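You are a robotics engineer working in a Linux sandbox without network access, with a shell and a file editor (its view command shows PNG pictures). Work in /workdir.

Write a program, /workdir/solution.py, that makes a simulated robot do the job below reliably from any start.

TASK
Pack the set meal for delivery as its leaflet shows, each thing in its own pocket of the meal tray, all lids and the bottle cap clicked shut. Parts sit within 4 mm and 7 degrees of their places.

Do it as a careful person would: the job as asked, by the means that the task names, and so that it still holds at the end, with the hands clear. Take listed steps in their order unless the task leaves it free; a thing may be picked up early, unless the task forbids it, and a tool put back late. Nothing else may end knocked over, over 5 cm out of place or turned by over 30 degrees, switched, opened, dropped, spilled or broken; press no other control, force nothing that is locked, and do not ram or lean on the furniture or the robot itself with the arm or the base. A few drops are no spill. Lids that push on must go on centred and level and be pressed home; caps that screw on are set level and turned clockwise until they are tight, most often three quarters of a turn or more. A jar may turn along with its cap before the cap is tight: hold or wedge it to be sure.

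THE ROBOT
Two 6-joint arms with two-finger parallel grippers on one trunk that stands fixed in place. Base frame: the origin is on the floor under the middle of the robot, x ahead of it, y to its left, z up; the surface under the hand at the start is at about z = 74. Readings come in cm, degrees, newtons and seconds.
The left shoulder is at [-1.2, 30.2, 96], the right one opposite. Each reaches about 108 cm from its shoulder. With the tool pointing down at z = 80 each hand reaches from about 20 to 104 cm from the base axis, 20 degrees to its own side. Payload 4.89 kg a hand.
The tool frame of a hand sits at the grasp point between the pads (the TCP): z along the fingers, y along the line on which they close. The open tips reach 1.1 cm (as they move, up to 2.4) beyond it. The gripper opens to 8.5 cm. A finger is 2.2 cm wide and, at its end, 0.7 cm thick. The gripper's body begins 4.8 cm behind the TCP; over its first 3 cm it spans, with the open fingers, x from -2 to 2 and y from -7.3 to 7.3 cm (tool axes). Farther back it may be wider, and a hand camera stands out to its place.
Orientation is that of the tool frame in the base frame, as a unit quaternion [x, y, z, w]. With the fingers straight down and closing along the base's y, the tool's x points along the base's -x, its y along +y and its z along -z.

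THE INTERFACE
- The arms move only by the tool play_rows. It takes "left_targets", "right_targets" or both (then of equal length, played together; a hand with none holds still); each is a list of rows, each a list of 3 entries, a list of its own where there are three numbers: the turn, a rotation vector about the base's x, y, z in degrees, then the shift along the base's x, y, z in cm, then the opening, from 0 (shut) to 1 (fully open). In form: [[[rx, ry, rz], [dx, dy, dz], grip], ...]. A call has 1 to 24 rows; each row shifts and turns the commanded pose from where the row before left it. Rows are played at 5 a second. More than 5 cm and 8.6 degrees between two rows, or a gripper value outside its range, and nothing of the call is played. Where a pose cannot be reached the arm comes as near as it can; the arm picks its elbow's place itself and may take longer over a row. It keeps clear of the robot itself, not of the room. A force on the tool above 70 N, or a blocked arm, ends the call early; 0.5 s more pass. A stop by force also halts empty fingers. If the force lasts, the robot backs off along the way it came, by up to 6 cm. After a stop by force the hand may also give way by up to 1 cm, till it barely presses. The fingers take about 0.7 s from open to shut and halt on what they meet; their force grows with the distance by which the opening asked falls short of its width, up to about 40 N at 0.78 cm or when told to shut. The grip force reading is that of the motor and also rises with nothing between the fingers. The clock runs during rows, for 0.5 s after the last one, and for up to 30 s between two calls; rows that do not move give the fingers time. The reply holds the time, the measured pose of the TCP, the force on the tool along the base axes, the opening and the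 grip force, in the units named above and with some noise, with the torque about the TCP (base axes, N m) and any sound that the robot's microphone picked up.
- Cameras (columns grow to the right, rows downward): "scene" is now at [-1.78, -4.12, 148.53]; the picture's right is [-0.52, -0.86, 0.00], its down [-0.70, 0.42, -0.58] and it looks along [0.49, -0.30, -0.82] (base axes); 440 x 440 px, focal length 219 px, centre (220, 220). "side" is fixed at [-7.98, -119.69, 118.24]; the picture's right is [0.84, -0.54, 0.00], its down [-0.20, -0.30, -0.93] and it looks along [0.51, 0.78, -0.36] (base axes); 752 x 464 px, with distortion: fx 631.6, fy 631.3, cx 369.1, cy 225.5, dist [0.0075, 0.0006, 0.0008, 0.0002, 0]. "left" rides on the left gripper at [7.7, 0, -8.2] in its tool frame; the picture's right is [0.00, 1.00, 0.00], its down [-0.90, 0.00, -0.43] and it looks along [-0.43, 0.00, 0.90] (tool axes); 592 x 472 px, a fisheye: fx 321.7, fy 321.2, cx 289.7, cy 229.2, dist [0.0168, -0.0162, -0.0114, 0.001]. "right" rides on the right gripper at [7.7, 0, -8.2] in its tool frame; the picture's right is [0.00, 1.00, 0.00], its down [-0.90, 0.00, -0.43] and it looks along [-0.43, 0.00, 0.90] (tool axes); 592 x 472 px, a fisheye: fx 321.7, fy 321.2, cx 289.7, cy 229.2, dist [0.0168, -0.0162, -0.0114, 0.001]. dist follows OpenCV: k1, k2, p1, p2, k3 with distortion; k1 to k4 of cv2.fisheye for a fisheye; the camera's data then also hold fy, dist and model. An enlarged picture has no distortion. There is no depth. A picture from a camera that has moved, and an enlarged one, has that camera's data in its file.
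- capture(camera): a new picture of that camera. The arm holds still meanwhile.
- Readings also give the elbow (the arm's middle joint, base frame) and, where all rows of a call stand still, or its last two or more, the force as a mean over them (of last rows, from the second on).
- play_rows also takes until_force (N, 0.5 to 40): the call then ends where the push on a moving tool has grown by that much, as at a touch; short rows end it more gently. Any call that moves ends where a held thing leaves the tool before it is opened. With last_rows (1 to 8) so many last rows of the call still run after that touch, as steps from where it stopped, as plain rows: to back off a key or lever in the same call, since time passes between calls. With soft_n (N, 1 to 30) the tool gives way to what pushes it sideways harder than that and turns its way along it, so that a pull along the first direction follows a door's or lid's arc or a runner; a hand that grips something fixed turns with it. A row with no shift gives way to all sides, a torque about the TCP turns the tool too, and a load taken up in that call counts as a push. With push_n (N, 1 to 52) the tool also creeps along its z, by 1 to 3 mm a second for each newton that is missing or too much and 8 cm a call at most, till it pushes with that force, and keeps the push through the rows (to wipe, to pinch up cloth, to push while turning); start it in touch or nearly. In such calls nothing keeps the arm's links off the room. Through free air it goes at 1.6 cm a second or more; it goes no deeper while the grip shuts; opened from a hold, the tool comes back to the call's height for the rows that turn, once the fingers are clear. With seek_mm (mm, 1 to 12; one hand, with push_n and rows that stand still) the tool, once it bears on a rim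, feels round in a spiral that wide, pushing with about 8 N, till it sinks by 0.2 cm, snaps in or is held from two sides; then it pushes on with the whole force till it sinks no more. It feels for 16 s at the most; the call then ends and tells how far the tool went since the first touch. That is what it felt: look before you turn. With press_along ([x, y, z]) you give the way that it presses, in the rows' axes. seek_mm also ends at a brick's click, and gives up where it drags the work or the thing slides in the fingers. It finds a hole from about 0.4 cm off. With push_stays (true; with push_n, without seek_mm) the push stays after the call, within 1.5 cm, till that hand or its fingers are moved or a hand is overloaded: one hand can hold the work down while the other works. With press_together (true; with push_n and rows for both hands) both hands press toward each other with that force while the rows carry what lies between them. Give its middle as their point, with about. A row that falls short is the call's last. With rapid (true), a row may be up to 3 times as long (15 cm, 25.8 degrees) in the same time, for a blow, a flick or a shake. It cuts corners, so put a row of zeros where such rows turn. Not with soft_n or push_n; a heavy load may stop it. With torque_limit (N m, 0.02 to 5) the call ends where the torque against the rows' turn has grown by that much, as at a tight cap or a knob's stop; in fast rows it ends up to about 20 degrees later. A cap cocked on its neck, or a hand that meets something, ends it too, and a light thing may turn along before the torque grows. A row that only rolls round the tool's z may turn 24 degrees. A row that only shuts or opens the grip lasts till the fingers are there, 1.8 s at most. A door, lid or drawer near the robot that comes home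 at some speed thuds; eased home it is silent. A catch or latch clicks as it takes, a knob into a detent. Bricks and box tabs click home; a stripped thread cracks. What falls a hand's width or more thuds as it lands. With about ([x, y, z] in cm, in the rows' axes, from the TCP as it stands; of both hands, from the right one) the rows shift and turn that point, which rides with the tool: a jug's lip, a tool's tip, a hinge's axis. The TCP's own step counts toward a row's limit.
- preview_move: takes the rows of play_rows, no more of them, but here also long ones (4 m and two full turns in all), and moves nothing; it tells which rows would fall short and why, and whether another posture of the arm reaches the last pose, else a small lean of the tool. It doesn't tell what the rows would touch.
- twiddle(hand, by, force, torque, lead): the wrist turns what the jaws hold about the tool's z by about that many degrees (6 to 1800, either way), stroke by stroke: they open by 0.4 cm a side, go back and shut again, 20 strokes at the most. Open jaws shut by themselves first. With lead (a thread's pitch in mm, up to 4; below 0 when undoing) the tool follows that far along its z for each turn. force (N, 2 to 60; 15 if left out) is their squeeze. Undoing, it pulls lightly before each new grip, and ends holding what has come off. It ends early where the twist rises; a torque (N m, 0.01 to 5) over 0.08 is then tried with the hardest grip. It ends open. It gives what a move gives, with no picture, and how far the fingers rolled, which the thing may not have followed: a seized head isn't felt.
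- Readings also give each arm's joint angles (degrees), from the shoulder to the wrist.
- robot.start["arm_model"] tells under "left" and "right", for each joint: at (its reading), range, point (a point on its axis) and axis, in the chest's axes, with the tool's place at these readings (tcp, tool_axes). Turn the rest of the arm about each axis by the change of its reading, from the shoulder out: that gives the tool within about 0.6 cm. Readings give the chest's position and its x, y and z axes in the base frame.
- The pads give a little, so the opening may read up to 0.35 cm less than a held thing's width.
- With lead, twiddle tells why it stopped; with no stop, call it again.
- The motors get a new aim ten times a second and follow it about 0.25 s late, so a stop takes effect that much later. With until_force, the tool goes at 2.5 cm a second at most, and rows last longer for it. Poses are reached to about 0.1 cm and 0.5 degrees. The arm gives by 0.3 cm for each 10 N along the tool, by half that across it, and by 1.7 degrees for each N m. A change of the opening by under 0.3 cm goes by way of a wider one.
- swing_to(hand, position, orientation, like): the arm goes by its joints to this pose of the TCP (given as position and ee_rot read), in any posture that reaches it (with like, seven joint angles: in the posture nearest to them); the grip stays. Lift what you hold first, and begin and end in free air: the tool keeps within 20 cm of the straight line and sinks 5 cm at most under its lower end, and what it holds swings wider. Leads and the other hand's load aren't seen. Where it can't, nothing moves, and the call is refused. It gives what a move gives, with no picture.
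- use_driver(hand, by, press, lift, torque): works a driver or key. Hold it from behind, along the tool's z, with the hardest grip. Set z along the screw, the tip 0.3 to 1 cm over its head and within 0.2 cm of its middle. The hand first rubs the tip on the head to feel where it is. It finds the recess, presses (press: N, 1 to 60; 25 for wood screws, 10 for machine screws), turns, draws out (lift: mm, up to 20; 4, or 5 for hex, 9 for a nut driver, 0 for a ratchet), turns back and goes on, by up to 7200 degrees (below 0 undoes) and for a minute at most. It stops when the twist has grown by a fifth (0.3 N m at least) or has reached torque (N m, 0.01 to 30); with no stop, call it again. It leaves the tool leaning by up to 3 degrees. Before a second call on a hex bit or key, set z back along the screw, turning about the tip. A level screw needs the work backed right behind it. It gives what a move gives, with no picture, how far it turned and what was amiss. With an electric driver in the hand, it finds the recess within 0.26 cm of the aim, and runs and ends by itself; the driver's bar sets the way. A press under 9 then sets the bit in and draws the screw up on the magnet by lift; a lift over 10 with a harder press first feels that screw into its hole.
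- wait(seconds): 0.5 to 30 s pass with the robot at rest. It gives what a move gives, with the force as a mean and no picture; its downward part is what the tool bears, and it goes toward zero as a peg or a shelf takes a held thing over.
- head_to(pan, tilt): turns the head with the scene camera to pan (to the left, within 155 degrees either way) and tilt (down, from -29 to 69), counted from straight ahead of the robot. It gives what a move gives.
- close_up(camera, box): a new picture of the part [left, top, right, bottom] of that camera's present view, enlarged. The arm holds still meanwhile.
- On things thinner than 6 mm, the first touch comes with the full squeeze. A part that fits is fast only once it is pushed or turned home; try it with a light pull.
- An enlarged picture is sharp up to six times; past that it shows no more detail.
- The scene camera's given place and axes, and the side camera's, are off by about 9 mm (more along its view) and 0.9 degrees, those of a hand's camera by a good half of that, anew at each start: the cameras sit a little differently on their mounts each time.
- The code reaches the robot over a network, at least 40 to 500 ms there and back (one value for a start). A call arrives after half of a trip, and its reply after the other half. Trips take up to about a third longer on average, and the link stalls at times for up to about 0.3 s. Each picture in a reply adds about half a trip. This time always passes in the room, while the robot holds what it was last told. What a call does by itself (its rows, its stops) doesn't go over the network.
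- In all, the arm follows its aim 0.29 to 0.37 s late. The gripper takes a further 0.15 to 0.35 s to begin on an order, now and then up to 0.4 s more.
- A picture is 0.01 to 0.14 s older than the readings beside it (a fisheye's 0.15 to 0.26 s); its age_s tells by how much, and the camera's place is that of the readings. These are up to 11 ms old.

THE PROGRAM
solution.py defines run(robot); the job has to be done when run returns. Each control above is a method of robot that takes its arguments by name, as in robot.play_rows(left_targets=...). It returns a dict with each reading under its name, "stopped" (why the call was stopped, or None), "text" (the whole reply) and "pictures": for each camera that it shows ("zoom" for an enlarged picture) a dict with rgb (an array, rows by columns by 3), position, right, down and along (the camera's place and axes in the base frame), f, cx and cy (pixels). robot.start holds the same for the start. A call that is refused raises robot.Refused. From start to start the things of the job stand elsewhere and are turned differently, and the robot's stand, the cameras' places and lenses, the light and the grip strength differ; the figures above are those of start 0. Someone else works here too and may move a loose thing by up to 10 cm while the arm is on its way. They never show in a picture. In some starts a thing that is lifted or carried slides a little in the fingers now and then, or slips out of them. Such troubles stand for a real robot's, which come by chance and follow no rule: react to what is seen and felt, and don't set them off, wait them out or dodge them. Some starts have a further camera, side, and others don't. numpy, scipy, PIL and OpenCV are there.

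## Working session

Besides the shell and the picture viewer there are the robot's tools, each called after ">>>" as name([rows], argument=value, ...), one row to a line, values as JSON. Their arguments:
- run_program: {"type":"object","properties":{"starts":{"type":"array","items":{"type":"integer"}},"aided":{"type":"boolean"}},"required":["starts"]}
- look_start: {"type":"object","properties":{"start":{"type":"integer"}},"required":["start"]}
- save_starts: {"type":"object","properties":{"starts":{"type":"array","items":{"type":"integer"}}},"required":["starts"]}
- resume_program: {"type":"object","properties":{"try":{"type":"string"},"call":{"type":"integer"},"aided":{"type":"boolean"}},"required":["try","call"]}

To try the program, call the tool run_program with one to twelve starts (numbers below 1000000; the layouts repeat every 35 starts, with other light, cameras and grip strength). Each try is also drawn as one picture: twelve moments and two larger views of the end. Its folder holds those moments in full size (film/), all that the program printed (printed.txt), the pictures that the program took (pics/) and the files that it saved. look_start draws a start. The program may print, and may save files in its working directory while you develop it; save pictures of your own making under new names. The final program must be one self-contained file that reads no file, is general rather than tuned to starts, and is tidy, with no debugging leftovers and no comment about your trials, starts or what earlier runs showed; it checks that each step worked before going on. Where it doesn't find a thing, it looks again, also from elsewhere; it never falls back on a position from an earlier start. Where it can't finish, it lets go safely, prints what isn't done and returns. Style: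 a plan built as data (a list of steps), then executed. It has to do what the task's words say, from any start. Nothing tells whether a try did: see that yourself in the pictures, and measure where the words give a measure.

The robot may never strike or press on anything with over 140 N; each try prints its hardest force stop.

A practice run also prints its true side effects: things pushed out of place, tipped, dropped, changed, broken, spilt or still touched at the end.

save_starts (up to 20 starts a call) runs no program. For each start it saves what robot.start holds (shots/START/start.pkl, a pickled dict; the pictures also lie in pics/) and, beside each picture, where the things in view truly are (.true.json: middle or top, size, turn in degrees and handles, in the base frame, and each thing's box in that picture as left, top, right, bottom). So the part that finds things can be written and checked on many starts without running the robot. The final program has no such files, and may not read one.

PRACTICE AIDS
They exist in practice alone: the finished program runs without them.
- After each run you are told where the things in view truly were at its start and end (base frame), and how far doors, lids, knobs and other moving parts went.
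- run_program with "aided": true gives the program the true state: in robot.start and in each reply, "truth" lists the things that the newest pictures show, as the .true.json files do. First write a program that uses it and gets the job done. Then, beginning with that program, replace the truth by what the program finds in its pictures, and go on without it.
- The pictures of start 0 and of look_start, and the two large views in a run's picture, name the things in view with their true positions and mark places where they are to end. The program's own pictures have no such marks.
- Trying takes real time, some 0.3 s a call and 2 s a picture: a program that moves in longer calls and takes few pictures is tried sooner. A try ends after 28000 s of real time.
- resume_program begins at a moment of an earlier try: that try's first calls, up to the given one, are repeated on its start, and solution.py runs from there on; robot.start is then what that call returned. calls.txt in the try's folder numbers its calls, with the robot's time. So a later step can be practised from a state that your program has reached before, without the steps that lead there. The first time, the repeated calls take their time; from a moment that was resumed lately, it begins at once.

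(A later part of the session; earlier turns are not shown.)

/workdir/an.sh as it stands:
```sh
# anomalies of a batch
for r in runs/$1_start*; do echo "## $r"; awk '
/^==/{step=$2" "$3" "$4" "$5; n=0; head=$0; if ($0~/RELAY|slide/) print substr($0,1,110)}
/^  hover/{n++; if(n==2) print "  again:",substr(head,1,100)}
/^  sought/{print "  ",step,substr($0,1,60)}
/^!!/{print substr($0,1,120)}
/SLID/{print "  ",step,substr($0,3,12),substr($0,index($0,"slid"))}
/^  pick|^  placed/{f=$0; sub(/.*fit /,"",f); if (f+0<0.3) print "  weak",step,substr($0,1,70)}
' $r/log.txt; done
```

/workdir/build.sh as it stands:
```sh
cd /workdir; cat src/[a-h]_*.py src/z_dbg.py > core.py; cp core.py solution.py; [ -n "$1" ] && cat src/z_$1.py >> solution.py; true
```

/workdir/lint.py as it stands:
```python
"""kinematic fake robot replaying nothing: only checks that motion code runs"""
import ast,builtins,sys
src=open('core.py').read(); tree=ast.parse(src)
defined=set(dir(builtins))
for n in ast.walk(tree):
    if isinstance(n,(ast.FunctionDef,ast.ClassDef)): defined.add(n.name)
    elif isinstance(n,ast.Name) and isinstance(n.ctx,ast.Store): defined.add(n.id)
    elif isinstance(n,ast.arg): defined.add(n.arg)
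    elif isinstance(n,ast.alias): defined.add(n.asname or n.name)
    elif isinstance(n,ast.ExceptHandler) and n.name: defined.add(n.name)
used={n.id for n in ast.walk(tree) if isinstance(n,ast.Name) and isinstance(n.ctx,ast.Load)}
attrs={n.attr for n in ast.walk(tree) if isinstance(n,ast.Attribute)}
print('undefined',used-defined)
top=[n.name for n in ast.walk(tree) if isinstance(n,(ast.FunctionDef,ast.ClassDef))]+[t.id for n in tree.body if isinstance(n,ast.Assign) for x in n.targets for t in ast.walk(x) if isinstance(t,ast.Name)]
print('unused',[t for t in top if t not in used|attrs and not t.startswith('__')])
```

```bash
cd /workdir; cat src/d_find.py
```

```text
# ---------------------------------------------------------------- the things

LEAST_MATCH, CLEAR_MATCH = 0.3, 0.56
LEAST_FIT, CLEAR_FIT = 0.16, 0.36
SLID_GAIN = 1.15  # a thing counts as slid in the fingers where that fits its picture so much better


@dataclass(eq=False)
class Thing:
    kind: Kind
    xy: np.ndarray
    yaw: float
    foot: float
    score: float = 1.0

    @property
    def pose(self):
        return Pose(lift3(self.xy, self.foot), turn3("z", self.yaw))

    @property
    def top(self):
        return self.foot + self.kind.height

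    def hull(self, margin=0.0):
        return self.pose.carry(self.kind.corners(margin))

    def gap(self, xy):
        """Distance of points from its footprint."""
        return outside((xy - self.xy) @ turn2(self.yaw), self.kind.length, self.kind.width)


def colour_features(rgb, table_light):
    tone = chroma(rgb)
    light = np.log((rgb[..., 0] + rgb[..., 1] + rgb[..., 2] + 36) / (3 * table_light + 28))
    return np.concatenate([tone, light[..., None], (tone @ TABLE_TINT / (TABLE_TINT @ TABLE_TINT))[..., None]], -1)


def within(value, limits, softness):
    return np.clip(np.minimum(value - limits[0], limits[1] - value) / softness + 0.5, 0, 1)


def colour_match(features, colour):
    match = (within(length(features[..., :2]), colour.saturation, 0.07)
             * within(features[..., 2], colour.light, 0.12) * within(features[..., 3], colour.tint, 0.25))
    if colour.hue:
        middle = np.mean(colour.hue)
        match = match * within(middle + wrap(bearing(features[..., :2]) - middle), colour.hue, 10.0)
    return match


def bare_table(view, tint=0.33):
    """The pixels that show nothing but the table: of its tint, and without outlines."""
    rgb = cv2.GaussianBlur(view.rgb, (0, 0), 1.0)
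    clipped = view.picture["rgb"][..., 2] > 245
    rgb[..., 2] = np.where(clipped, np.maximum(rgb[..., 2], 1.7 * rgb[..., 1] - 0.7 * rgb[..., 0]), rgb[..., 2])
    features = colour_features(rgb, view.table_light)
    astray = length(features[..., :2] - features[..., 3:] * TABLE_TINT)
    slope = np.hypot(*np.gradient(features[..., 2]))
    return (features[..., 3] > tint) & (astray < 0.08) & (features[..., 2] > -1.0) & (slope < 0.022) & (view.usable > 0)


def bare_share(views, grid, tint):
    """For each cell, the share of the views of it that show bare table there."""
    votes = count = 0
    for view in views:
        bare, seen = view.read(view.plane(grid, TABLE)[0], bare_table(view, tint).astype(np.float32))
        votes, count = votes + bare * seen, count + seen
    return votes / np.maximum(count, 1)


class Layer:
    """What several views agree on in one level plane: colours, and edges with their (doubled) direction."""

    def __init__(self, views, grid, z):
        colours, edges = np.zeros((grid.size, grid.size, 4), np.float32), np.zeros((grid.size, grid.size, 2), np.float32)
        weight = np.zeros((grid.size, grid.size), np.float32)
        for view in views:
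            pixels, steep = view.plane(grid, z)
            rgb, seen = view.read(pixels, view.rgb)
            trust = cv2.erode(seen.astype(np.float32), np.ones((5, 5))) * steep ** 2
            if not trust.any():
                continue
            left, top, wide, high = cv2.boundingRect((trust > 0).astype(np.uint8))
            part = np.s_[top:top + high, left:left + wide]
            rgb, trust = cv2.GaussianBlur(rgb[part], (0, 0), 0.7), trust[part]
            dx, dy = (cv2.Sobel(rgb, -1, *order, scale=1 / 8) for order in ((1, 0), (0, 1)))
            xx, yy, xy = (np.einsum("ijk,ijk->ij", a, b) for a, b in ((dx, dx), (dy, dy), (dx, dy)))
            colours[part] += colour_features(rgb, view.table_light) * trust[..., None]
            edges[part] += np.stack([xx - yy, 2 * xy], -1) * (trust / (xx + yy + 80.0))[..., None]
            weight[part] += trust
        self.grid, self.seen = grid, weight > 1e-3
        self.colours, self.edges = (total / np.maximum(weight, 1e-4)[..., None] for total in (colours, edges))

    def match(self, face, yaws):
        """For each turn, a map of how well this face fits at each cell (0 to 1)."""
        cell = self.grid.cell
        patch = Grid(np.zeros(2), np.hypot(face.length, face.width) / 2 + 1.6, cell).xy
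        coloured = colour_match(self.colours, face.colour) * self.seen
        narrow = face.width or face.length
        for yaw in yaws:
            edge = outside(patch @ turn2(yaw), face.length, face.width)
            slope = np.stack(np.gradient(edge)[::-1], -1)
            line = np.exp(-(edge / (0.8 * cell)) ** 2)
            double = heading(2 * bearing(slope)) * (line / line.sum())[..., None]
            core, halo = edge < -0.15 * narrow, (edge > min(0.5, 0.2 * narrow)) & (edge < min(1.5, 0.6 * narrow))
            crisp = sum(correlate(self.edges[..., k], double[..., k]) for k in (0, 1))
            blob = correlate(coloured, core / core.sum() - face.apart * halo / halo.sum())
            yield np.maximum(crisp, 0) ** face.crisp * np.maximum(blob, 0) ** (1 - face.crisp)


def spot_things(views, kinds, grid, foot, allowed=True):
    """The likeliest places of things of these kinds that stand at height `foot`, best first."""
    layers = {z: Layer(views, grid, foot + z) for z in {face.z for kind in kinds for face in kind.faces}}
    bare = np.minimum(4 * bare_share(views, grid, 0.4), 1)
    found = []
    for kind in kinds:
        yaws = np.arange(0, 180, min(8.0, 60 / kind.length) if kind.width else 180)
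        best, turns = np.zeros((2, grid.size, grid.size))
        for yaw, *scores in zip(yaws, *(layers[face.z].match(face, yaws) for face in kind.faces)):
            score = np.prod(scores, 0) ** (1 / len(scores)) * allowed
            turns[score > best] = yaw
            best = np.maximum(best, score)
        for _ in range(kind.count + 7):
            at = np.unravel_index(best.argmax(), best.shape)
            thing = Thing(kind, grid.xy[at].copy(), float(turns[at]), foot, float(best[at]))
            gap = thing.gap(grid.xy)
            best[gap < 1.0] = 0
            if foot == TABLE:
                thing.score *= min(0.3 + 1.4 * bare[(gap > 1.0) & (gap < 2.5)].mean(), 1)
            found.append(thing)
    return sorted(found, key=lambda thing: -thing.score)


def choose_apart(candidates, wanted, standing, least):
    """The best candidates that make up the wanted kinds without overlapping each other or what is known to stand."""
    chosen, wanted = [], list(wanted)
    for thing in candidates:
        clear = all(other.gap(thing.hull(-0.3)[:, :2]).min() > 0 and thing.gap(other.xy) > 0 for other in standing + chosen)
        if thing.kind in wanted and thing.score > least and clear:
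            wanted.remove(thing.kind)
            chosen.append(thing)
    return chosen


class Trace:
    """A thing's rings as one view should show them: their points, pixels, outward normals in the picture, and shading."""

    def __init__(self, view, kind, pose):
        eye, parts = pose.inverse().carry(view.place), []
        for ring in kind.rings:
            points, normals = outline(ring.length, ring.width, ring.corner + 0.1, 0.15)
            if ring.bulge:
                fan = heading(np.arange(3, 360, 6))
                points, normals = np.vstack([points, np.sign(fan) * (ring.length / 2, ring.width / 2)]), np.vstack([normals, fan])
            points, normals = lift3(points, ring.z), lift3(normals, 0.0)
            facing = (normals * (eye - points)).sum(1) / length(eye - points)
            above = eye[2] > ring.z
            keep = facing > 0.12 if ring.side == "near" else above & (facing < (0.05 * ring.bulge if ring.side == "far" else 1))
            outward = np.cross(np.cross((0, 0, 1), normals), eye - points)
            points = points + ring.bulge * outward / length(outward)[:, None]
            parts.append((points[keep], normals[keep], np.full(keep.sum(), ring.inside if above else -ring.inside)))
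        points, normals, shading = (np.concatenate(part) for part in zip(*parts))
        pixels = view.project(pose.carry(points))
        along = view.project(pose.carry(points + 0.01 * np.cross((0, 0, 1), normals))) - pixels
        across = along[:, ::-1] * (1, -1) / length(along)[:, None]
        across *= np.sign(((view.project(pose.carry(points + 0.01 * normals)) - pixels) * across).sum(1))[:, None]
        seen = ndimage.map_coordinates(view.usable, pixels.T[::-1], order=0) > 0
        self.view, self.points, self.pixels, self.across, self.shading = view, points[seen], pixels[seen], across[seen], shading[seen]

    def offsets(self, pose):
        """How many pixels outward each point would lie with the thing in another pose."""
        return ((self.view.project(pose.carry(self.points)) - self.pixels) * self.across).sum(1)

    def strength(self, steps):
        """How clear an edge of the right shading is (0 to 1), at these pixel steps along each normal."""
        lines = self.pixels[:, None] + self.across[:, None] * steps[:, None]
        along = self.across[:, None, ::-1] * (1, -1)
        rgb = sum(self.view.read((lines + k * along).astype(np.float32), self.view.rgb)[0] for k in (-1.5, 0, 1.5)) / 3
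        slope = ndimage.gaussian_filter1d(np.sqrt(rgb + 10), 1.6, axis=1, order=1) / (steps[1] - steps[0])
        outward = slope.sum(-1) / 3 ** 0.5
        strength = np.where(self.shading[:, None] == ANY, length(slope), -self.shading[:, None] * outward).clip(0)
        return strength / (strength + 0.55)


def moved(pose, twist, pivot):
    """The pose shifted by twist[:3] and turned by twist[3:] about a point."""
    turn = Rotation.from_rotvec(twist[3:], degrees=True).as_matrix()
    return Pose(turn @ (pose.place - pivot) + pivot + twist[:3], turn @ pose.axes)


def side_weights(across):
    """One row for each side of an outline that is in view: weights that average over its points."""
    side = np.round(bearing(across) / 90).astype(int) % 4 == np.arange(4)[:, None]
    side = side[side.sum(1) > 3]
    return side / side.sum(1, keepdims=True)


def fit_thing(views, kind, pose, freedoms, pivot=None, scopes=(1.0, 0.25)):
    """Lays a thing's rings onto the pictures' edges. Each freedom is the largest twist it may have been moved by.

    Returns its pose and how well the rings then lie on clear edges on all sides (0 to 1).
    """
    freedoms, pivot = np.array(freedoms, float), pose.place if pivot is None else pivot
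    amounts = np.zeros(len(freedoms))
    for scope in scopes + (0.0, 0.0):
        guess = moved(pose, amounts @ freedoms, pivot)
        traces = [trace for trace in (Trace(view, kind, guess) for view in views) if len(trace.pixels) > 12]
        if not traces:
            return pose, 0.0
        nudged = [moved(guess, 0.01 * twist, pivot) for twist in freedoms]
        effect = 100 * np.hstack([[trace.offsets(other) for other in nudged] for trace in traces]).T
        reach, sides = np.abs(effect).max(0) * scope, side_weights(np.vstack([trace.across for trace in traces]))
        steps = np.arange(-np.ceil(reach.sum()) - 4.5, np.ceil(reach.sum()) + 4.6, 0.5)
        strength = np.vstack([trace.strength(steps) for trace in traces])
        if scope:
            axes = [np.linspace(-scope, scope, 2 * int(min(np.ceil(r / 1.2), 20)) + 1) for r in reach]
            trials = np.stack(np.meshgrid(*axes), -1).reshape(-1, len(axes))
            some = np.searchsorted(np.cumsum(sides.mean(0)), np.arange(0.005, 1, 0.01))
            at = np.round((trials @ effect[some].T - steps[0]) * 2).astype(int)
            fits = strength[some, at].mean(1) - 0.01 * ((amounts + trials) ** 2).sum(1)
            amounts = amounts + trials[fits.argmax()]
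        else:
            at, clear = peak_along(strength[:, 5:-5])
            offsets = steps[5] + at / 2
            change = least_squares(lambda d: np.r_[clear * tamed((effect @ d - offsets) / 0.5), 0.5 * (amounts + d)],
                                   np.zeros(len(amounts))).x
            amounts = amounts + change
    shares = sides @ (clear * np.exp(-(effect @ change - offsets) ** 2))
    return moved(pose, amounts @ freedoms, pivot), float(np.exp(np.log(shares + 0.01).mean()))


def fit_standing(view, thing, shift, turn):
    """The thing as this view shows it, if it stands within `shift` and `turn` of where it is believed to be."""
    kind = thing.kind
    if TABLE < thing.foot < TABLE + TRAY_TOP:
        kind = replace(kind, rings=[ring for ring in kind.rings if ring.z > kind.sink])
    step = min(shift, 1.0)
    freedoms = [(step, 0, 0, 0, 0, 0), (0, step, 0, 0, 0, 0)] + [(0, 0, 0, 0, 0, turn)] * bool(kind.width)
    starts = Grid(np.zeros(2), shift - step, 1.6).xy.reshape(-1, 2) @ turn2(thing.yaw).T
    pose, score = max((fit_thing([view], kind, thing.pose.shifted(lift3(start, 0.0)), freedoms) for start in starts),
                      key=lambda fit: fit[1])
    return replace(thing, xy=pose.place[:2], yaw=float(bearing(pose.axes[:2, 0])), score=score)


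def fills_its_place(view, thing):
    """Whether the picture hides the table all along a thing, as it does unless the thing has been moved."""
    kind = thing.kind
    axis = np.outer(np.linspace(-0.46, 0.46, 24), (kind.faces[0].length, 0))
    bare, seen = view.sample(thing.pose.carry(lift3(axis, kind.faces[0].z))[None], bare_table(view).astype(np.float32))
    return kind.see_through or (thing.score > CLEAR_FIT and (bare * seen).sum() < 1.5)


def shows_hollow(views, kind, pose):
    """Whether a thing that is believed to be in this pose shows a dull inside where its top should be."""
    circles = pose.carry(lift3(np.multiply.outer((0.14, 0.41), kind.length * heading(np.arange(0, 360, 15))), kind.height))
    facing = [view for view in views if (view.place - pose.place) @ pose.axes[:, 2] > 0.25 * length(view.place - pose.place)]
    reds = [np.median(view.sample(circles)[0] @ (1, -1, 0), 1).clip(1) for view in facing]
    return kind.hollow and 2 * sum(middle < 0.7 * rim for middle, rim in reds) > len(reds)


def fit_held(view, kind, pose):
    """The pose of a thing in the fingers, and its fit. It may have slid or tipped a little between the pads."""
    across, none = view.tool.axes[:, 1], np.zeros(3)
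    pivot = view.tool.carry(np.array([0, 0, tip_reach(view.opening) - 0.6]))
    ahead, down = np.r_[np.cross(across, (0, 0, 1)), none], np.array([0, 0, -1.0, 0, 0, 0])
    aside, tip = np.r_[across, none], np.r_[none, across]
    turn = [(0, 0, 0, 0, 0, 2.0)] * bool(kind.width)
    firm, score = fit_thing([view], kind, pose, [0.4 * ahead, 0.3 * aside] + turn)

    def likeliest(starts, freedoms):
        fits = [fit_thing([view], kind, start, freedoms, pivot, scopes=(1.0,)) for start in starts]
        return max(fits, key=lambda fit: fit[1] - 0.04 * length(fit[0].place - pose.place)
                   - 0.6 * length(fit[0].axes[:, 2] - pose.axes[:, 2]))[0]

    angles = range(-6, 7, 2) if kind.length > 7 else [0]
    twists = [drop * down + shift * ahead for drop in (-0.7, 0, 0.7, 1.4) for shift in (-0.8, 0, 0.8)]
    slid = likeliest([moved(pose, twist, pivot) for twist in twists + [angle * tip for angle in angles]],
                     [0.5 * ahead, 0.4 * down, 0.25 * aside])
    slid = likeliest([moved(slid, angle / 2 * tip, pivot) for angle in angles], [0.4 * ahead, 0.3 * down] + turn)
    slid, better = fit_thing([view], kind, slid, [0.5 * ahead, 0.3 * aside, 0.5 * down, 1.5 * tip] + turn, pivot, scopes=())
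    tag_held(view, kind, pose, firm, score, slid, better)  #dbg
    still_held = (slid.inverse() @ view.tool).carry(fingertips(view.opening))[:, 2].min() < kind.widest[1] - 0.15
    return (slid, better) if still_held and better > SLID_GAIN * score + 0.02 else (firm, score)
```

```bash
cd /workdir; cat > final.sh <<'E'
cd /workdir; cat src/[a-h]_*.py | grep -v '#dbg$' > final.py; cp final.py solution.py
E
for r in runs/0{1[3-9],2[0-3]}_*; do s=${r##*start}; echo -n "${r#runs/}($((s%35))) "; done; echo; sh build.sh; python lint.py
```

```text
013_start1(1) 014_start1(1) 014_start11(11) 014_start16(16) 014_start19(19) 014_start4(4) 014_start9(9) 015_start0(0) 015_start1(1) 015_start16(16) 015_start17(17) 015_start2(2) 015_start9(9) 016_start38(3) 016_start40(5) 016_start41(6) 016_start42(7) 016_start43(8) 016_start47(12) 017_start10(10) 018_start10(10) 018_start13(13) 018_start14(14) 018_start15(15) 018_start18(18) 018_start19(19) 019_start45(10) 019_start80(10) 020_start115(10) 020_start73(3) 020_start74(4) 020_start76(6) 020_start77(7) 020_start78(8) 021_start108(3) 021_start109(4) 021_start113(8) 021_start150(10) 022_start106(1) 022_start107(2) 022_start110(5) 022_start114(9) 022_start116(11) 022_start117(12) 023_start140(0) 023_start143(3) 023_start146(6) 023_start153(13) 
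undefined set()
unused []
```

>>> run_program(starts=[185,180,186,187,194,191], aided=true)

```text
start 185: the program ran to its end; ended at 1312 s after 571 calls; force stops 0; side effects: none; picture: runs/024_start185/film.png
truly, at the start (base frame, cm): meal tray middle [65.4, 7.1, 74.8], turned 44.0 degrees; kimchi cup middle [62.1, 42.4, 75.9], turned -97.0 degrees; pickled radish cup middle [40.1, 7.0, 75.9], turned 121.0 degrees; spinach cup middle [54.9, 50.1, 75.9], turned 31.0 degrees; braised bean cup middle [46.8, 18.0, 75.9], turned -58.0 degrees; carrot salad cup middle [37.1, 15.7, 75.9], turned -42.0 degrees; rice tub middle [105.4, 4.4, 75.9], turned -64.0 degrees; rolled omelette tub middle [90.0, -28.0, 75.9], turned 144.0 degrees; foil rice roll middle [76.0, -21.8, 75.9], turned 60.0 degrees; yoghurt drink middle [44.4, 43.6, 77.7], turned -163.0 degrees; soy sauce bottle middle [30.5, 18.6, 76.5], turned -77.0 degrees; seaweed packet middle [85.1, -35.0, 76.2], turned -83.0 degrees; cutlery box middle [97.8, -3.5, 75.1], turned -40.0 degrees; round lid middle [55.9, 22.8, 74.5], turned -50.0 degrees; round lid middle [63.3, 31.3, 74.5], turned 123.0 degrees; round lid middle [53.7, 34.6, 74.5], turned -78.0 degrees
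truly, at the end (base frame, cm): meal tray middle [66.4, 8.2, 74.8], turned 45.0 degrees; kimchi cup middle [52.5, 7.1, 76.3], turned -132.0 degrees; pickled radish cup middle [57.6, 12.1, 76.3], turned 135.0 degrees; spinach cup middle [62.7, 17.0, 76.3], turned -15.0 degrees; braised bean cup middle [67.7, 22.2, 76.3], turned -54.0 degrees; carrot salad cup middle [73.6, 17.5, 76.3], turned -28.0 degrees; rice tub middle [59.1, 3.0, 76.3], turned -135.0 degrees; rolled omelette tub middle [67.3, 11.0, 76.3], turned -135.0 degrees; foil rice roll middle [65.0, -0.7, 76.3], turned 45.0 degrees; yoghurt drink middle [72.8, 6.8, 78.1], turned 154.0 degrees; soy sauce bottle middle [76.1, 10.2, 76.9], turned -17.0 degrees; seaweed packet middle [79.4, 12.7, 76.6], turned -135.0 degrees; cutlery box middle [71.5, -1.3, 75.5], turned 45.0 degrees; round lid middle [67.7, 22.2, 77.9], turned -38.0 degrees; round lid middle [73.6, 17.5, 77.9], turned 117.0 degrees; round lid middle [62.7, 17.0, 77.9], turned -103.0 degrees
seaweed into its pocket: the seaweed may not be in its place
seaweed into its pocket: the seaweed would not go home
The meal is packed.
real 1956 s cpu 133 s, 115 pictures, 456 calls troubles 3

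start 180: the program ran to its end; ended at 870 s after 426 calls; force stops 0; side effects: none; picture: runs/024_start180/film.png
truly, at the start (base frame, cm): meal tray middle [52.0, -54.3, 74.8], turned -89.0 degrees; kimchi cup middle [48.7, -22.8, 75.9], turned -90.0 degrees; pickled radish cup middle [37.2, -33.7, 75.9], turned 3.0 degrees; spinach cup middle [57.7, -23.7, 75.9], turned -62.0 degrees; braised bean cup middle [45.1, -31.9, 75.9], turned -7.0 degrees; carrot salad cup middle [41.1, -24.4, 75.9], turned -91.0 degrees; rice tub middle [57.7, -77.9, 75.9], turned -76.0 degrees; rolled omelette tub middle [45.5, -91.0, 75.9], turned -72.0 degrees; foil rice roll middle [40.2, -78.6, 75.9], turned 154.0 degrees; yoghurt drink middle [39.1, -15.4, 77.7], turned 56.0 degrees; soy sauce bottle middle [33.0, -15.4, 76.5], turned 94.0 degrees; seaweed packet middle [34.2, -93.9, 76.2], turned 58.0 degrees; cutlery box middle [74.2, -88.9, 75.1], turned 138.0 degrees; round lid middle [56.9, -32.9, 74.5], turned -145.0 degrees; round lid middle [67.6, -31.8, 74.5], turned 24.0 degrees; round lid middle [66.1, -14.6, 74.5], turned -78.0 degrees
truly, at the end (base frame, cm): meal tray middle [52.3, -54.7, 74.8], turned -88.0 degrees; kimchi cup middle [61.0, -43.6, 76.3], turned -116.0 degrees; pickled radish cup middle [61.2, -51.0, 76.3], turned -7.0 degrees; spinach cup middle [61.3, -58.0, 76.3], turned -101.0 degrees; braised bean cup middle [61.6, -65.3, 76.3], turned -45.0 degrees; carrot salad cup middle [54.0, -66.4, 76.3], turned -110.0 degrees; rice tub middle [53.4, -45.6, 76.3], turned -88.0 degrees; rolled omelette tub middle [53.7, -57.4, 76.3], turned -88.0 degrees; foil rice roll middle [46.8, -47.6, 76.3], turned 92.0 degrees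; yoghurt drink middle [46.9, -58.3, 78.1], turned -3.0 degrees; soy sauce bottle middle [47.0, -63.0, 76.9], turned 6.0 degrees; seaweed packet middle [46.5, -67.3, 76.6], turned -88.0 degrees; cutlery box middle [41.8, -51.9, 75.5], turned 92.0 degrees; round lid middle [61.2, -51.0, 77.9], turned -155.0 degrees; round lid middle [61.3, -58.0, 77.9], turned -4.0 degrees; round lid middle [61.6, -65.3, 77.9], turned -126.0 degrees
kimchi into its pocket: the kimchi was not standing where it had been
tub lid onto omelette: the tub lid would not go home
The meal is packed.
real 1212 s cpu 52 s, 91 pictures, 335 calls troubles 3

start 186: the program ran to its end; ended at 896 s after 398 calls; force stops 0; side effects: none; picture: runs/024_start186/film.png
truly, at the start (base frame, cm): meal tray middle [69.3, 0.8, 74.8], turned -42.0 degrees; kimchi cup middle [43.3, 14.8, 75.9], turned -125.0 degrees; pickled radish cup middle [47.1, -6.4, 75.9], turned 116.0 degrees; spinach cup middle [50.2, 21.8, 75.9], turned 42.0 degrees; braised bean cup middle [48.5, 8.3, 75.9], turned -47.0 degrees; carrot salad cup middle [42.5, 0.4, 75.9], turned -127.0 degrees; rice tub middle [86.2, -15.5, 75.9], turned -45.0 degrees; rolled omelette tub middle [88.8, -34.9, 75.9], turned -42.0 degrees; foil rice roll middle [66.4, -22.2, 75.9], turned -34.0 degrees; yoghurt drink middle [46.7, 36.6, 77.7], turned -160.0 degrees; soy sauce bottle middle [38.1, 19.0, 76.5], turned -170.0 degrees; seaweed packet middle [78.1, -34.4, 76.2], turned -3.0 degrees; cutlery box middle [99.2, -7.1, 75.1], turned 33.0 degrees; round lid middle [54.2, 15.1, 74.5], turned -45.0 degrees; round lid middle [60.0, 23.5, 74.5], turned -44.0 degrees; round lid middle [56.8, 44.5, 74.5], turned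 -142.0 degrees
truly, at the end (base frame, cm): meal tray middle [69.3, 0.8, 74.8], turned -42.0 degrees; kimchi cup middle [67.3, 14.7, 76.3], turned -117.0 degrees; pickled radish cup middle [72.6, 9.8, 76.3], turned 114.0 degrees; spinach cup middle [78.0, 5.1, 76.3], turned 19.0 degrees; braised bean cup middle [83.5, 0.2, 76.3], turned -49.0 degrees; carrot salad cup middle [78.9, -6.0, 76.3], turned -119.0 degrees; rice tub middle [63.6, 7.8, 76.3], turned -42.0 degrees; rolled omelette tub middle [72.2, 0.1, 76.3], turned -42.0 degrees; foil rice roll middle [60.4, 1.5, 76.3], turned -42.0 degrees; yoghurt drink middle [68.3, -5.6, 78.1], turned 158.0 degrees; soy sauce bottle middle [71.8, -8.7, 76.9], turned 50.0 degrees; seaweed packet middle [74.4, -12.0, 76.6], turned -43.0 degrees; cutlery box middle [60.1, -4.9, 75.5], turned 138.0 degrees; round lid middle [78.0, 5.1, 77.9], turned -57.0 degrees; round lid middle [78.9, -6.0, 77.9], turned -56.0 degrees; round lid middle [72.6, 9.8, 77.9], turned 156.0 degrees
soy into its pocket: the soy slipped out of the fingers
The meal is packed.
real 1209 s cpu 84 s, 95 pictures, 303 calls troubles 2

start 187: the program ran to its end; ended at 734 s after 391 calls; force stops 0; side effects: none; picture: runs/024_start187/film.png
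truly, at the start (base frame, cm): meal tray middle [47.5, -38.1, 74.8], turned -92.0 degrees; kimchi cup middle [40.9, -6.5, 75.9], turned -165.0 degrees; pickled radish cup middle [27.5, -32.0, 75.9], turned 44.0 degrees; spinach cup middle [49.5, -5.9, 75.9], turned -98.0 degrees; braised bean cup middle [42.5, -14.4, 75.9], turned -87.0 degrees; carrot salad cup middle [30.2, -10.4, 75.9], turned -139.0 degrees; rice tub middle [49.0, -65.8, 75.9], turned -90.0 degrees; rolled omelette tub middle [42.3, -77.6, 75.9], turned -88.0 degrees; foil rice roll middle [31.3, -64.0, 75.9], turned -130.0 degrees; yoghurt drink middle [69.7, 0.9, 77.7], turned -27.0 degrees; soy sauce bottle middle [31.8, -3.7, 76.5], turned 113.0 degrees; seaweed packet middle [28.2, -80.6, 76.2], turned -6.0 degrees; cutlery box middle [66.2, -68.9, 75.1], turned 158.0 degrees; round lid middle [73.2, -14.3, 74.5], turned 83.0 degrees; round lid middle [49.9, -14.1, 74.5], turned -94.0 degrees; round lid middle [59.8, -6.9, 74.5], turned -71.0 degrees
truly, at the end (base frame, cm): meal tray middle [47.5, -38.1, 74.8], turned -92.0 degrees; kimchi cup middle [56.8, -27.5, 76.3], turned 163.0 degrees; pickled radish cup middle [56.7, -34.7, 76.3], turned -28.0 degrees; spinach cup middle [56.3, -42.1, 76.3], turned -139.0 degrees; braised bean cup middle [56.1, -49.3, 76.3], turned -129.0 degrees; carrot salad cup middle [48.4, -49.7, 76.3], turned 159.0 degrees; rice tub middle [49.3, -29.1, 76.3], turned 88.0 degrees; rolled omelette tub middle [48.8, -40.8, 76.3], turned -92.0 degrees; foil rice roll middle [42.4, -30.7, 76.3], turned 88.0 degrees; yoghurt drink middle [41.9, -41.3, 78.1], turned -69.0 degrees; soy sauce bottle middle [41.7, -46.0, 76.9], turned 2.0 degrees; seaweed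 packet middle [41.1, -50.2, 76.6], turned 87.0 degrees; cutlery box middle [37.2, -34.6, 75.5], turned 87.0 degrees; round lid middle [48.4, -49.7, 77.9], turned -99.0 degrees; round lid middle [56.8, -27.5, 77.9], turned -117.0 degrees; round lid middle [56.3, -42.1, 77.9], turned -117.0 degrees
cup lid onto spinach: the cup lid was not standing where it had been
rice into its pocket: the rice slipped out of the fingers
The meal is packed.
real 1038 s cpu 49 s, 85 pictures, 306 calls troubles 3

start 194: the program ran to its end; ended at 774 s after 386 calls; force stops 0; side effects: none; picture: runs/024_start194/film.png
truly, at the start (base frame, cm): meal tray middle [67.0, -8.5, 74.8], turned -45.0 degrees; kimchi cup middle [51.5, 9.7, 75.9], turned -11.0 degrees; pickled radish cup middle [37.8, -3.8, 75.9], turned -38.0 degrees; spinach cup middle [52.2, -19.1, 75.9], turned -98.0 degrees; braised bean cup middle [37.6, 10.7, 75.9], turned -134.0 degrees; carrot salad cup middle [30.2, -0.8, 75.9], turned -39.0 degrees; rice tub middle [85.4, -22.4, 75.9], turned -44.0 degrees; rolled omelette tub middle [90.0, -37.6, 75.9], turned -48.0 degrees; foil rice roll middle [78.3, -40.7, 75.9], turned 104.0 degrees; yoghurt drink middle [51.1, 34.0, 77.7], turned -129.0 degrees; soy sauce bottle middle [41.4, 2.2, 76.5], turned -26.0 degrees; seaweed packet middle [87.0, -46.9, 76.2], turned -38.0 degrees; cutlery box middle [105.3, -20.4, 75.1], turned -5.0 degrees; round lid middle [38.7, 21.7, 74.5], turned -37.0 degrees; round lid middle [62.1, 17.8, 74.5], turned 68.0 degrees; round lid middle [65.5, 31.2, 74.5], turned -167.0 degrees
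truly, at the end (base frame, cm): meal tray middle [67.0, -8.5, 74.8], turned -45.0 degrees; kimchi cup middle [65.7, 5.4, 76.3], turned -15.0 degrees; pickled radish cup middle [70.7, 0.3, 76.3], turned -43.0 degrees; spinach cup middle [75.9, -4.8, 76.3], turned -90.0 degrees; braised bean cup middle [81.1, -9.9, 76.3], turned -169.0 degrees; carrot salad cup middle [76.0, -15.7, 76.3], turned -64.0 degrees; rice tub middle [61.7, -1.1, 76.3], turned -45.0 degrees; rolled omelette tub middle [69.7, -9.5, 76.3], turned -45.0 degrees; foil rice roll middle [58.0, -7.1, 76.3], turned 135.0 degrees; yoghurt drink middle [65.6, -14.8, 78.1], turned -174.0 degrees; soy sauce bottle middle [68.9, -18.1, 76.9], turned -31.0 degrees; seaweed packet middle [71.5, -21.4, 76.6], turned -45.0 degrees; cutlery box middle [57.3, -13.7, 75.5], turned -45.0 degrees; round lid middle [65.7, 5.4, 77.9], turned -53.0 degrees; round lid middle [81.1, -9.9, 77.9], turned 43.0 degrees; round lid middle [76.0, -15.7, 77.9], turned 156.0 degrees
The meal is packed.
real 1071 s cpu 43 s, 83 pictures, 303 calls troubles 0

start 191: the program ran to its end; ended at 870 s after 390 calls; force stops 0; side effects: none; picture: runs/024_start191/film.png
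truly, at the start (base frame, cm): meal tray middle [68.7, -1.6, 74.8], turned -45.0 degrees; kimchi cup middle [38.7, 14.3, 75.9], turned -51.0 degrees; pickled radish cup middle [50.8, -11.1, 75.9], turned -127.0 degrees; spinach cup middle [45.8, 21.2, 75.9], turned -24.0 degrees; braised bean cup middle [27.8, 14.9, 75.9], turned -30.0 degrees; carrot salad cup middle [34.8, 7.3, 75.9], turned -47.0 degrees; rice tub middle [86.2, -15.9, 75.9], turned -55.0 degrees; rolled omelette tub middle [90.3, -31.0, 75.9], turned -44.0 degrees; foil rice roll middle [72.8, -31.0, 75.9], turned -50.0 degrees; yoghurt drink middle [61.8, 45.7, 77.7], turned 110.0 degrees; soy sauce bottle middle [57.1, 28.1, 76.5], turned -110.0 degrees; seaweed packet middle [87.2, -42.5, 76.2], turned -71.0 degrees; cutlery box middle [102.8, -11.0, 75.1], turned -86.0 degrees; round lid middle [49.4, 11.5, 74.5], turned -143.0 degrees; round lid middle [61.3, 23.5, 74.5], turned -43.0 degrees; round lid middle [43.5, 4.2, 74.5], turned 157.0 degrees
truly, at the end (base frame, cm): meal tray middle [68.7, -1.6, 74.8], turned -45.0 degrees; kimchi cup middle [67.6, 12.5, 76.3], turned -37.0 degrees; pickled radish cup middle [72.7, 7.3, 76.3], turned -111.0 degrees; spinach cup middle [77.7, 2.3, 76.3], turned -26.0 degrees; braised bean cup middle [82.7, -3.0, 76.3], turned -26.0 degrees; carrot salad cup middle [77.9, -9.0, 76.3], turned -40.0 degrees; rice tub middle [63.4, 5.8, 76.3], turned -45.0 degrees; rolled omelette tub middle [71.4, -2.5, 76.3], turned -45.0 degrees; foil rice roll middle [59.7, -0.3, 76.3], turned -45.0 degrees; yoghurt drink middle [67.3, -7.8, 78.1], turned 70.0 degrees; soy sauce bottle middle [70.5, -11.2, 76.9], turned -135.0 degrees; seaweed packet middle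 [73.2, -14.7, 76.6], turned -46.0 degrees; cutlery box middle [59.2, -6.8, 75.5], turned -45.0 degrees; round lid middle [77.7, 2.3, 77.9], turned -138.0 degrees; round lid middle [77.9, -9.0, 77.9], turned -59.0 degrees; round lid middle [82.7, -3.0, 77.9], turned 166.0 degrees
spinach into its pocket: the spinach was not standing where it had been
The meal is packed.
real 1124 s cpu 40 s, 86 pictures, 304 calls troubles 1
```

```bash
cd /workdir; sh an.sh 024; sed -n '/^== seaweed/,/^== cap/p' runs/024_start185/log.txt | cut -c1-230
```

```text
## runs/024_start180
  weak kimchi into its pocket   pick #16 [ 46.26 -24.55] [-2.51 -1.59] 0.0 fit 0.07 
!! the kimchi was not standing where it had been
   radish into its pocket held #24 [-0 slid [-0.01  0.06 -0.18  0.    0.22  0.  ] 0.38 w 4.99 SLID
   spinach into its pocket held #27 [-0 slid [-0.06 -0.1  -0.07 -0.    0.12 -0.  ] 0.59 w 5.1 SLID
   beans into its pocket held #30 [-0 slid [-0.1  -0.09 -0.06 -0.   -0.03 -0.  ] 0.59 w 5.04 SLID
   carrot into its pocket held #33 [-0 slid [ 0.03 -0.08 -0.05  0.    0.2  -0.  ] 0.59 w 5.06 SLID
   cup lid onto kimchi held #36 [-0 slid [-0.05 -0.12 -0.07  0.    0.25 -0.  ] 0.53 w 5.71 SLID
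   cup lid onto kimchi   sought [0.12 0.   0.09] yaw -0.37 F [-0.99  0.02  7.03] T 
   cup lid onto radish held #39 [-0 slid [ 0.01 -0.13 -0.04 -0.    0.02 -0.  ] 0.55 w 5.74 SLID
   rice into its pocket held #51 [ 0 slid [-0.04 -0.01 -0.47 -0.   -0.89  0.08] 0.72 w 5.19 SLID
   omelette into its pocket held #54 [ 0 slid [ 0.04  0.   -0.03 -0.   -0.18  0.13] 0.7 w 5.22 SLID
  again: == tub lid onto omelette  right lean 0 turn -180 [1.12 0.   2.06] cost 1.57 t 511.3
!! the tub lid would not go home [ 53.36 -55.7   81.23] 5.88
!! the tub lid would not go home
   seaweed into its pocket   sought [ 0.21 -0.01  1.17] yaw -0.98 F [-1.    0.57  7.9 ]
   seaweed into its pocket held #83 [ 0 slid [-0.04  0.25  0.42 -0.06 -1.81  3.38] 0.58 w 2.2 SLID
  again: == seaweed into its pocket  right lean 0 turn -180 [0.   0.   4.39] cost 0.77 t 747.4
## runs/024_start185
   cup lid onto kimchi held #36 [-0 slid [-0.03  0.04 -0.02  0.   -1.29 -0.  ] 0.42 w 5.73 SLID
   cup lid onto spinach held #42 [ 0 slid [ 0.03  0.05 -0.06 -0.   -0.96  0.  ] 0.39 w 5.7 SLID
   cup lid onto carrot held #48 [0. slid [ 0.04  0.03 -0.06  0.   -0.05  0.  ] 0.42 w 5.64 SLID
== slide rice left [101.74   7.04  80.11] -170.0 54.0 [-14.  -2.   0.]
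== rice into its pocket RELAY right lean 30 turn -204 [-0.38  0.17  4.13] cost 7.11 t 515.4
   rice into its pocket held #57 [-0 slid [-0.03  0.04 -0.1   0.02  0.01  0.18] 0.52 w 5.18 SLID
  again: == tub lid onto rice  right lean 0 turn -180 [0.   0.   2.06] cost 1.00 t 625.0
   roll into its pocket held #70 [ 0 slid [-0.09  0.1   0.1   0.   -0.23  0.14] 0.57 w 4.0 SLID
   seaweed into its pocket held #79 [-0 slid [ 0.06 -0.   -0.53 -0.   -0.05  0.22] 0.69 w 5.2 SLID
   seaweed into its pocket   sought [-0.1   0.07  1.25] yaw -2.07 F [-1.06 -0.33  7.82]
   seaweed into its pocket held #80 [-0 slid [-0.37  0.   -0.45  0.   -0.03 -0.37] 0.64 w 5.2 SLID
  again: == seaweed into its pocket  right lean 0 turn -90 [0.   0.   4.05] cost 1.16 t 777.9
  weak seaweed into its pocket   placed #81 [79.22 11.47] [ 0.23 -0.65] 0.75 fit 0.14 | truth [-0.12 
!! the seaweed may not be in its place
   seaweed into its pocket held #95 [ 0 slid [ 0.1  -0.17 -0.07  0.    0.05 -0.45] 0.54 w 2.24 SLID
   seaweed into its pocket   sought [ 0.29 -0.26  1.23] yaw -0.69 F [-0.05 -0.29  7.85]
   seaweed into its pocket held #96 [ 0 slid [-0.    0.03  0.04  0.    0.03 -0.08] 0.63 w 2.2 SLID
  again: == seaweed into its pocket  left lean 0 turn -180 [0.   0.   4.39] cost 1.14 t 955.3
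   seaweed into its pocket   sought [ 0.3  -0.21  1.18] yaw -1.03 F [ 0.05 -0.23  7.8 ]
   seaweed into its pocket   sought [ 0.32 -0.31  1.2 ] yaw -0.81 F [0.24 0.23 7.87] T 
   seaweed into its pocket held #98 [ 0 slid [0.02 0.01 0.56 0.   0.14 0.78] 0.58 w 2.2 SLID
   seaweed into its pocket   sought [ 0.3  -0.15  1.21] yaw -0.82 F [-0.16 -0.12  7.72]
!! the seaweed would not go home [79.36 12.2  81.18] 2.2
!! the seaweed would not go home
   seaweed into its pocket   sought [ 0.17 -0.18  1.22] yaw -0.89 F [0.18 0.22 7.84] T 
  again: == seaweed into its pocket  left lean 0 turn 0 [0.   0.   4.39] cost 1.05 t 1135.2
   seaweed into its pocket   sought [ 0.18 -0.27  1.22] yaw -0.79 F [0.18 0.13 7.86] T 
   seaweed into its pocket   sought [-0.02 -0.16  0.01] yaw 0.32 F [-0.72 -0.18  7.69] 
## runs/024_start186
== tub lid onto omelette RELAY right lean 48 turn 0 [ 0.62 -0.    2.25] cost 4.79 t 522.1
  weak tub lid onto omelette   pick #60 [101.34 -24.51] [ 0.11 -0.01] -1.55 fit 0.26 
!! the soy slipped out of the fingers [66.82 -9.69 87.35] 0.0
!! the soy slipped out of the fingers
   seaweed into its pocket   sought [-0.24 -0.05  0.01] yaw -0.22 F [-0.2  -0.17  7.63]
## runs/024_start187
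  weak cup lid onto spinach   pick #36 [60.71 -5.85] [1.   1.15] 0.0 fit 0.05 
!! the cup lid was not standing where it had been
!! the rice slipped out of the fingers [ 44.69 -60.64  80.62] 0.0
!! the rice slipped out of the fingers
   tub lid onto rice held #62 [ 0 slid [-0.19  0.08  0.2   0.    0.52 -0.2 ] 0.48 w 5.87 SLID
  weak tub lid onto omelette   pick #64 [ 55.07 -78.29] [0.11 0.21] 0.07 fit 0.27 
   roll into its pocket held #68 [ 0 slid [-0.18  0.06  0.54 -0.   -0.35 -0.2 ] 0.47 w 4.0 SLID
   cutlery into its pocket held #83 [-0 slid [-0.02 -0.08  0.3  -0.    0.09 -0.18] 0.67 w 2.4 SLID
## runs/024_start191
   radish into its pocket held #24 [ 0 slid [ 1.67  0.12  1.14 -0.   -0.32  0.  ] 0.66 w 4.87 SLID
  weak spinach into its pocket   pick #27 [43.54 18.91] [-1.99 -2.57] 0.0 fit 0.05 
!! the spinach was not standing where it had been
   cup lid onto spinach held #47 [-0 slid [-0.01 -0.04 -0.11 -0.    0.07 -0.  ] 0.49 w 5.63 SLID
== cutlery into its pocket RELAY right lean 48 turn -204 [-0.89  0.4   3.71] cost 8.22 t 807.2
## runs/024_start194
   cup lid onto beans held #45 [0. slid [ 0.06  0.06 -0.06  0.   -0.16  0.  ] 0.5 w 5.72 SLID
   cup lid onto carrot held #48 [-0 slid [-0.03 -0.06 -0.38  0.   -0.1   0.  ] 0.55 w 5.67 SLID
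   tub lid onto rice held #57 [ 0 slid [ 0.06  0.15 -0.02 -0.    0.93  0.  ] 0.4 w 5.88 SLID
  again: == tub lid onto rice  right lean 0 turn -180 [0.   0.   2.06] cost 1.06 t 526.7
   yoghurt into its pocket held #67 [ 0 slid [-0.15 -0.07  1.1  -0.    0.61  0.  ] 0.76 w 3.79 SLID
   seaweed into its pocket held #74 [ 0 slid [-0.05 -0.    0.12  0.    0.06 -0.29] 0.66 w 5.2 SLID
   cutlery into its pocket held #80 [ 0 slid [-0.13 -0.13  0.15 -0.07 -4.24  0.18] 0.55 w 2.42 SLID
== seaweed into its pocket  right lean 0 turn -90 [0.   0.   4.05] cost 1.16 t 777.9
  pick #78 [ 85.13 -34.9 ] [ 0.24 -0.08] -0.38 fit 0.37 | truth [-0.03 -0.1 ] -0.6 tilt 0 z 74.0
  gripped 5.2 5.2 [ 0.08 -0.14 -0.02] [ 0.03  0.07 -0.05]
  held #79 [-0.44 -0.   -0.   -0.    0.    1.14] 0.02 slid [ 0.06 -0.   -0.53 -0.   -0.05  0.22] 0.69 w 5.2 SLID
      truth held [-1.39  0.01  0.96] tilt 0
  tray [-0.04 -0.05] 0.45 0.91 98
  hover [0.01 0.06 1.3 ] yaw -0.07 F [ 2.2 -0.9 15.8] T [0.13, -0.25, -0.03] clicks 7
  lowered [0.01 0.05 1.32] yaw 0.04 F [-0.8 -0.5  2.7] T [0.0, 0.0, 0.01] clicks 7
     > 831.4  ['the right tool went since the first touch: [-0.1, 0.02, -0.08]']
  sought [-0.1   0.07  1.25] yaw -2.07 F [-1.06 -0.33  7.82] T [0.07, 0.05, 0.04] clicks 7
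  held #80 [-0.05 -0.   -0.   -0.01  0.    1.12] 0.11 slid [-0.37  0.   -0.45  0.   -0.03 -0.37] 0.64 w 5.2 SLID
      truth held [-1.35 -0.09  0.05] tilt 4
  tray [0.48 0.5 ] 0.54 0.73 107
  hover [ 0.   -0.    1.67] yaw -0.02 F [-1.   0.1 22.7] T [0.29, -0.23, -0.03] clicks 7
  lowered [-0.12 -0.13  0.44] yaw 0.13 F [ 1.4  0.1 -0.1] T [-0.02, -0.02, -0.01] clicks 7
  pressed [-0.13 -0.13  0.28] yaw 0.23 F [-1.   0.  -0.6] T [-0.01, 0.0, 0.01] clicks 7
  placed #81 [79.22 11.47] [ 0.23 -0.65] 0.75 fit 0.14 | truth [-0.12  0.63] -1.1 tilt 49 z 74.5
!! the seaweed may not be in its place
  fallen #86 seaweed about [78.98 12.12] [(0.58, 0.41, [79.6, 12.4, 77.0], 19), (0.6, 0.36, [79.3, 12.7, 76.5], 18)] ('lying', np.float64(0.66), [78.9, 12.0, 76.2], 71)
      truth [([79.1, 12.1, 76.8], 49, 44.0)]
  rescue right [77.94 11.   78.07] yaw 42 lean -3 roll 0.12 5.2 7.0 
  rescued w 5.51 [ 0.02  0.01 -0.  ] yaw 0.08 F [ 0.28 -0.11  0.38] T [-0.02, 0.03, 0.03] clicks 7
  set down at [87.6  3. ] 180.0
  set down [ 0.05 -0.05  0.46] yaw 0.04 F [0.3 0.2 1.1] T [0.03, -0.02, -0.02] clicks 7
  fallen #93 seaweed about [87.6  3. ] [(0.68, 0.39, [87.5, 3.6, 76.0], 7), (0.56, 0.29, [86.9, 3.1, 77.2], 24)] ('lying', np.float64(0.41), [87.7, 3.6, 74.8], 89)
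      truth [([87.5, 3.3, 76.2], 0, -84.0)]
== seaweed into its pocket  left lean 0 turn -180 [0.   0.   4.39] cost 1.14 t 955.3
  pick #94 [87.45  3.41] [ 0.   -0.47] -1.0 fit 0.58 | truth [ 0.05 -0.11] -0.2 tilt 0 z 74.0
  gripped 2.24 2.2 [ 0.07 -0.26  0.66] [-0.04  0.02 -0.1 ]
  held #95 [ 0.03 -0.02  0.   -0.02  0.01  2.81] 0.43 slid [ 0.1  -0.17 -0.07  0.    0.05 -0.45] 0.54 w 2.24 SLID
      truth held [-0.03 -0.05 -0.04] tilt 0
  tray [ 0.05 -0.05] 0.4 0.6 44
  hover [0.03 0.03 1.55] yaw 0.18 F [ 0.3  0.4 -0.8] T [0.02, 0.0, -0.01] clicks 7
  lowered [0.1  0.03 1.24] yaw 0.18 F [ 0.7 -0.1  0.7] T [0.02, 0.04, 0.05] clicks 7
     > 1019.1  ['the left tool went since the first touch: [0.2, -0.27, 0.0]']
  sought [ 0.29 -0.26  1.23] yaw -0.69 F [-0.05 -0.29  7.85] T [0.16, 0.13, -0.02] clicks 7
  held #96 [ 0.03  0.02  0.    0.   -0.   -0.46] 0.5 slid [-0.    0.03  0.04  0.    0.03 -0.08] 0.63 w 2.2 SLID
      truth held [-0.12  0.13  0.02] tilt 0
  tray [-0.02  0.02] 0.16 0.61 51
  hover [0.05 0.05 1.5 ] yaw -0.16 F [ 0.1 -0.4 -0.6] T [-0.02, 0.0, 0.04] clicks 7
  lowered [ 0.07 -0.03  1.2 ] yaw -0.26 F [-0.6 -0.1  1.8] T [0.03, 0.09, 0.02] clicks 7
     > 1044.8  ['the left tool went since the first touch: [0.22, -0.21, 0.0]']
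  sought [ 0.3  -0.21  1.18] yaw -1.03 F [ 0.05 -0.23  7.8 ] T [0.14, 0.0, -0.08] clicks 7
  held #97 [-0.04 -0.02  0.    0.    0.    0.37] 0.58 slid [-0.01 -0.03 -0.04 -0.    0.06 -0.08] 0.6 w 2.2 
      truth held [-0.14  0.15  0.03] tilt 0
  tray [ 0.01 -0.01] 0.07 0.57 42
  hover [ 0.04 -0.03  1.44] yaw 0.02 F [ 0.7  0.  -0.1] T [-0.02, 0.02, -0.01] clicks 7
  lowered [ 0.07 -0.06  1.22] yaw 0.02 F [ 0.6 -0.5  1.5] T [-0.01, -0.01, 0.0] clicks 7
     > 1073.5  ['the left tool went since the first touch: [0.23, -0.25, 0.01]']
  sought [ 0.32 -0.31  1.2 ] yaw -0.81 F [0.24 0.23 7.87] T [0.08, 0.04, 0.03] clicks 7
  held #98 [ 0.24  0.34 -0.   -0.   -0.   -0.13] 0.18 slid [0.02 0.01 0.56 0.   0.14 0.78] 0.58 w 2.2 SLID
      truth held [-0.04  0.14  0.56] tilt 0
  tray [-0.14  0.17] 0.2 0.56 45
  hover [-0.02 -0.04  1.57] yaw 0.05 F [-0.4  0.2 -0.5] T [-0.01, 0.01, 0.02] clicks 7
  lowered [0.08 0.01 1.23] yaw 0.05 F [1.3 0.7 0.7] T [0.01, -0.01, -0.01] clicks 7
     > 1099.6  ['the left tool went since the first touch: [0.22, -0.14, 0.0]']
  sought [ 0.3  -0.15  1.21] yaw -0.82 F [-0.16 -0.12  7.72] T [0.07, 0.04, 0.02] clicks 7
!! the seaweed would not go home [79.36 12.2  81.18] 2.2
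  set down at [87.6  5. ] -150.0
  set down [-0.   -0.04  0.05] yaw -0.03 F [-0.4 -0.3  1. ] T [0.02, 0.01, 0.01] clicks 7
!! the seaweed would not go home
  fallen #103 seaweed about [87.66  5.08] [(0.7, 0.3, [87.6, 5.4, 76.0], 6), (0.57, 0.24, [87.9, 5.5, 76.4], 17)] ('lying', np.float64(0.4), [88.0, 5.4, 75.3], 111)
      truth [([87.6, 5.1, 76.2], 0, -59.0)]
== seaweed into its pocket  left lean 0 turn 0 [0.   0.   4.39] cost 1.05 t 1135.2
  pick #104 [87.48  5.21] [-0.11 -0.45] 1.54 fit 0.51 | truth [ 0.12 -0.11] 0.5 tilt 0 z 74.0
  gripped 2.2 2.2 [-0.26 -0.25  0.17] [ 0.04 -0.06  0.02]
  held #105 [ 0.02 -0.07 -0.    0.    0.    0.22] 0.59 slid [ 0.02 -0.15  0.    0.    0.02  0.09] 0.61 w 2.2 
      truth held [-0.11  0.01  0.02] tilt 0
  tray [ 0.09 -0.09] 0.12 0.55 42
  hover [ 0.   -0.04  1.45] yaw -0.32 F [ 0.6 -0.1  0. ] T [-0.01, -0.01, 0.01] clicks 7
  lowered [-0.03  0.11  1.2 ] yaw -0.32 F [-0.6 -1.2  1.4] T [-0.06, 0.01, -0.03] clicks 7
     > 1186.5  ['the left tool went since the first touch: [0.19, -0.3, 0.0]']
  sought [ 0.17 -0.18  1.22] yaw -0.89 F [0.18 0.22 7.84] T [0.01, 0.04, 0.01] clicks 7
  held #106 [-0.01  0.02 -0.    0.    0.   -0.06] 0.69 slid [-0.01 -0.1  -0.01  0.   -0.23 -0.18] 0.7 w 2.2 
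      truth held [-0.1   0.06 -0.02] tilt 0
  tray [-0.06  0.06] -0.29 0.61 44
  hover [-0.02  0.01  1.54] yaw -0.07 F [-0.1  0.7 -0.6] T [-0.01, -0.04, 0.0] clicks 7
  lowered [-0.11 -0.05  1.21] yaw -0.07 F [-0.1  0.3  1. ] T [-0.01, 0.0, 0.01] clicks 7
     > 1211.4  ['the left tool went since the first touch: [0.21, -0.2, 0.0]']
  sought [ 0.18 -0.27  1.22] yaw -0.79 F [0.18 0.13 7.86] T [0.05, 0.06, 0.0] clicks 7
  held #107 [ 0.01 -0.11 -0.   -0.   -0.   -0.45] 0.69 slid [ 0.01 -0.12  0.01 -0.    0.08 -0.1 ] 0.6 w 2.2 
      truth held [-0.05  0.09  0.  ] tilt 0
  tray [0.51 0.38] -0.2 0.58 52
  hover [ 0.06 -0.03  1.52] yaw -0.15 F [ 0.4 -0.4  0. ] T [0.02, -0.01, -0.02] clicks 7
  lowered [ 0.08 -0.03  1.21] yaw -0.15 F [-0.5  0.5  1.3] T [0.01, 0.04, 0.0] clicks 7
     > 1227.1 stopped in row 2 (left hand): it sank and bears again, or is held from two sides ['the left tool went since the first touch: [-0.1, -0.16, -1.19]']
  sought [-0.02 -0.16  0.01] yaw 0.32 F [-0.72 -0.18  7.69] T [-0.01, -0.02, -0.01] clicks 7
  placed #108 [80.13 11.95] [ 0.75 -0.76] -1.75 fit 0.55 | truth [-0.73  0.65] 2.0 tilt 0 z 74.4
== cap onto soy  right lean 0 turn 10 [0.  0.  2.6] cost 0.79 t 1230.1
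```

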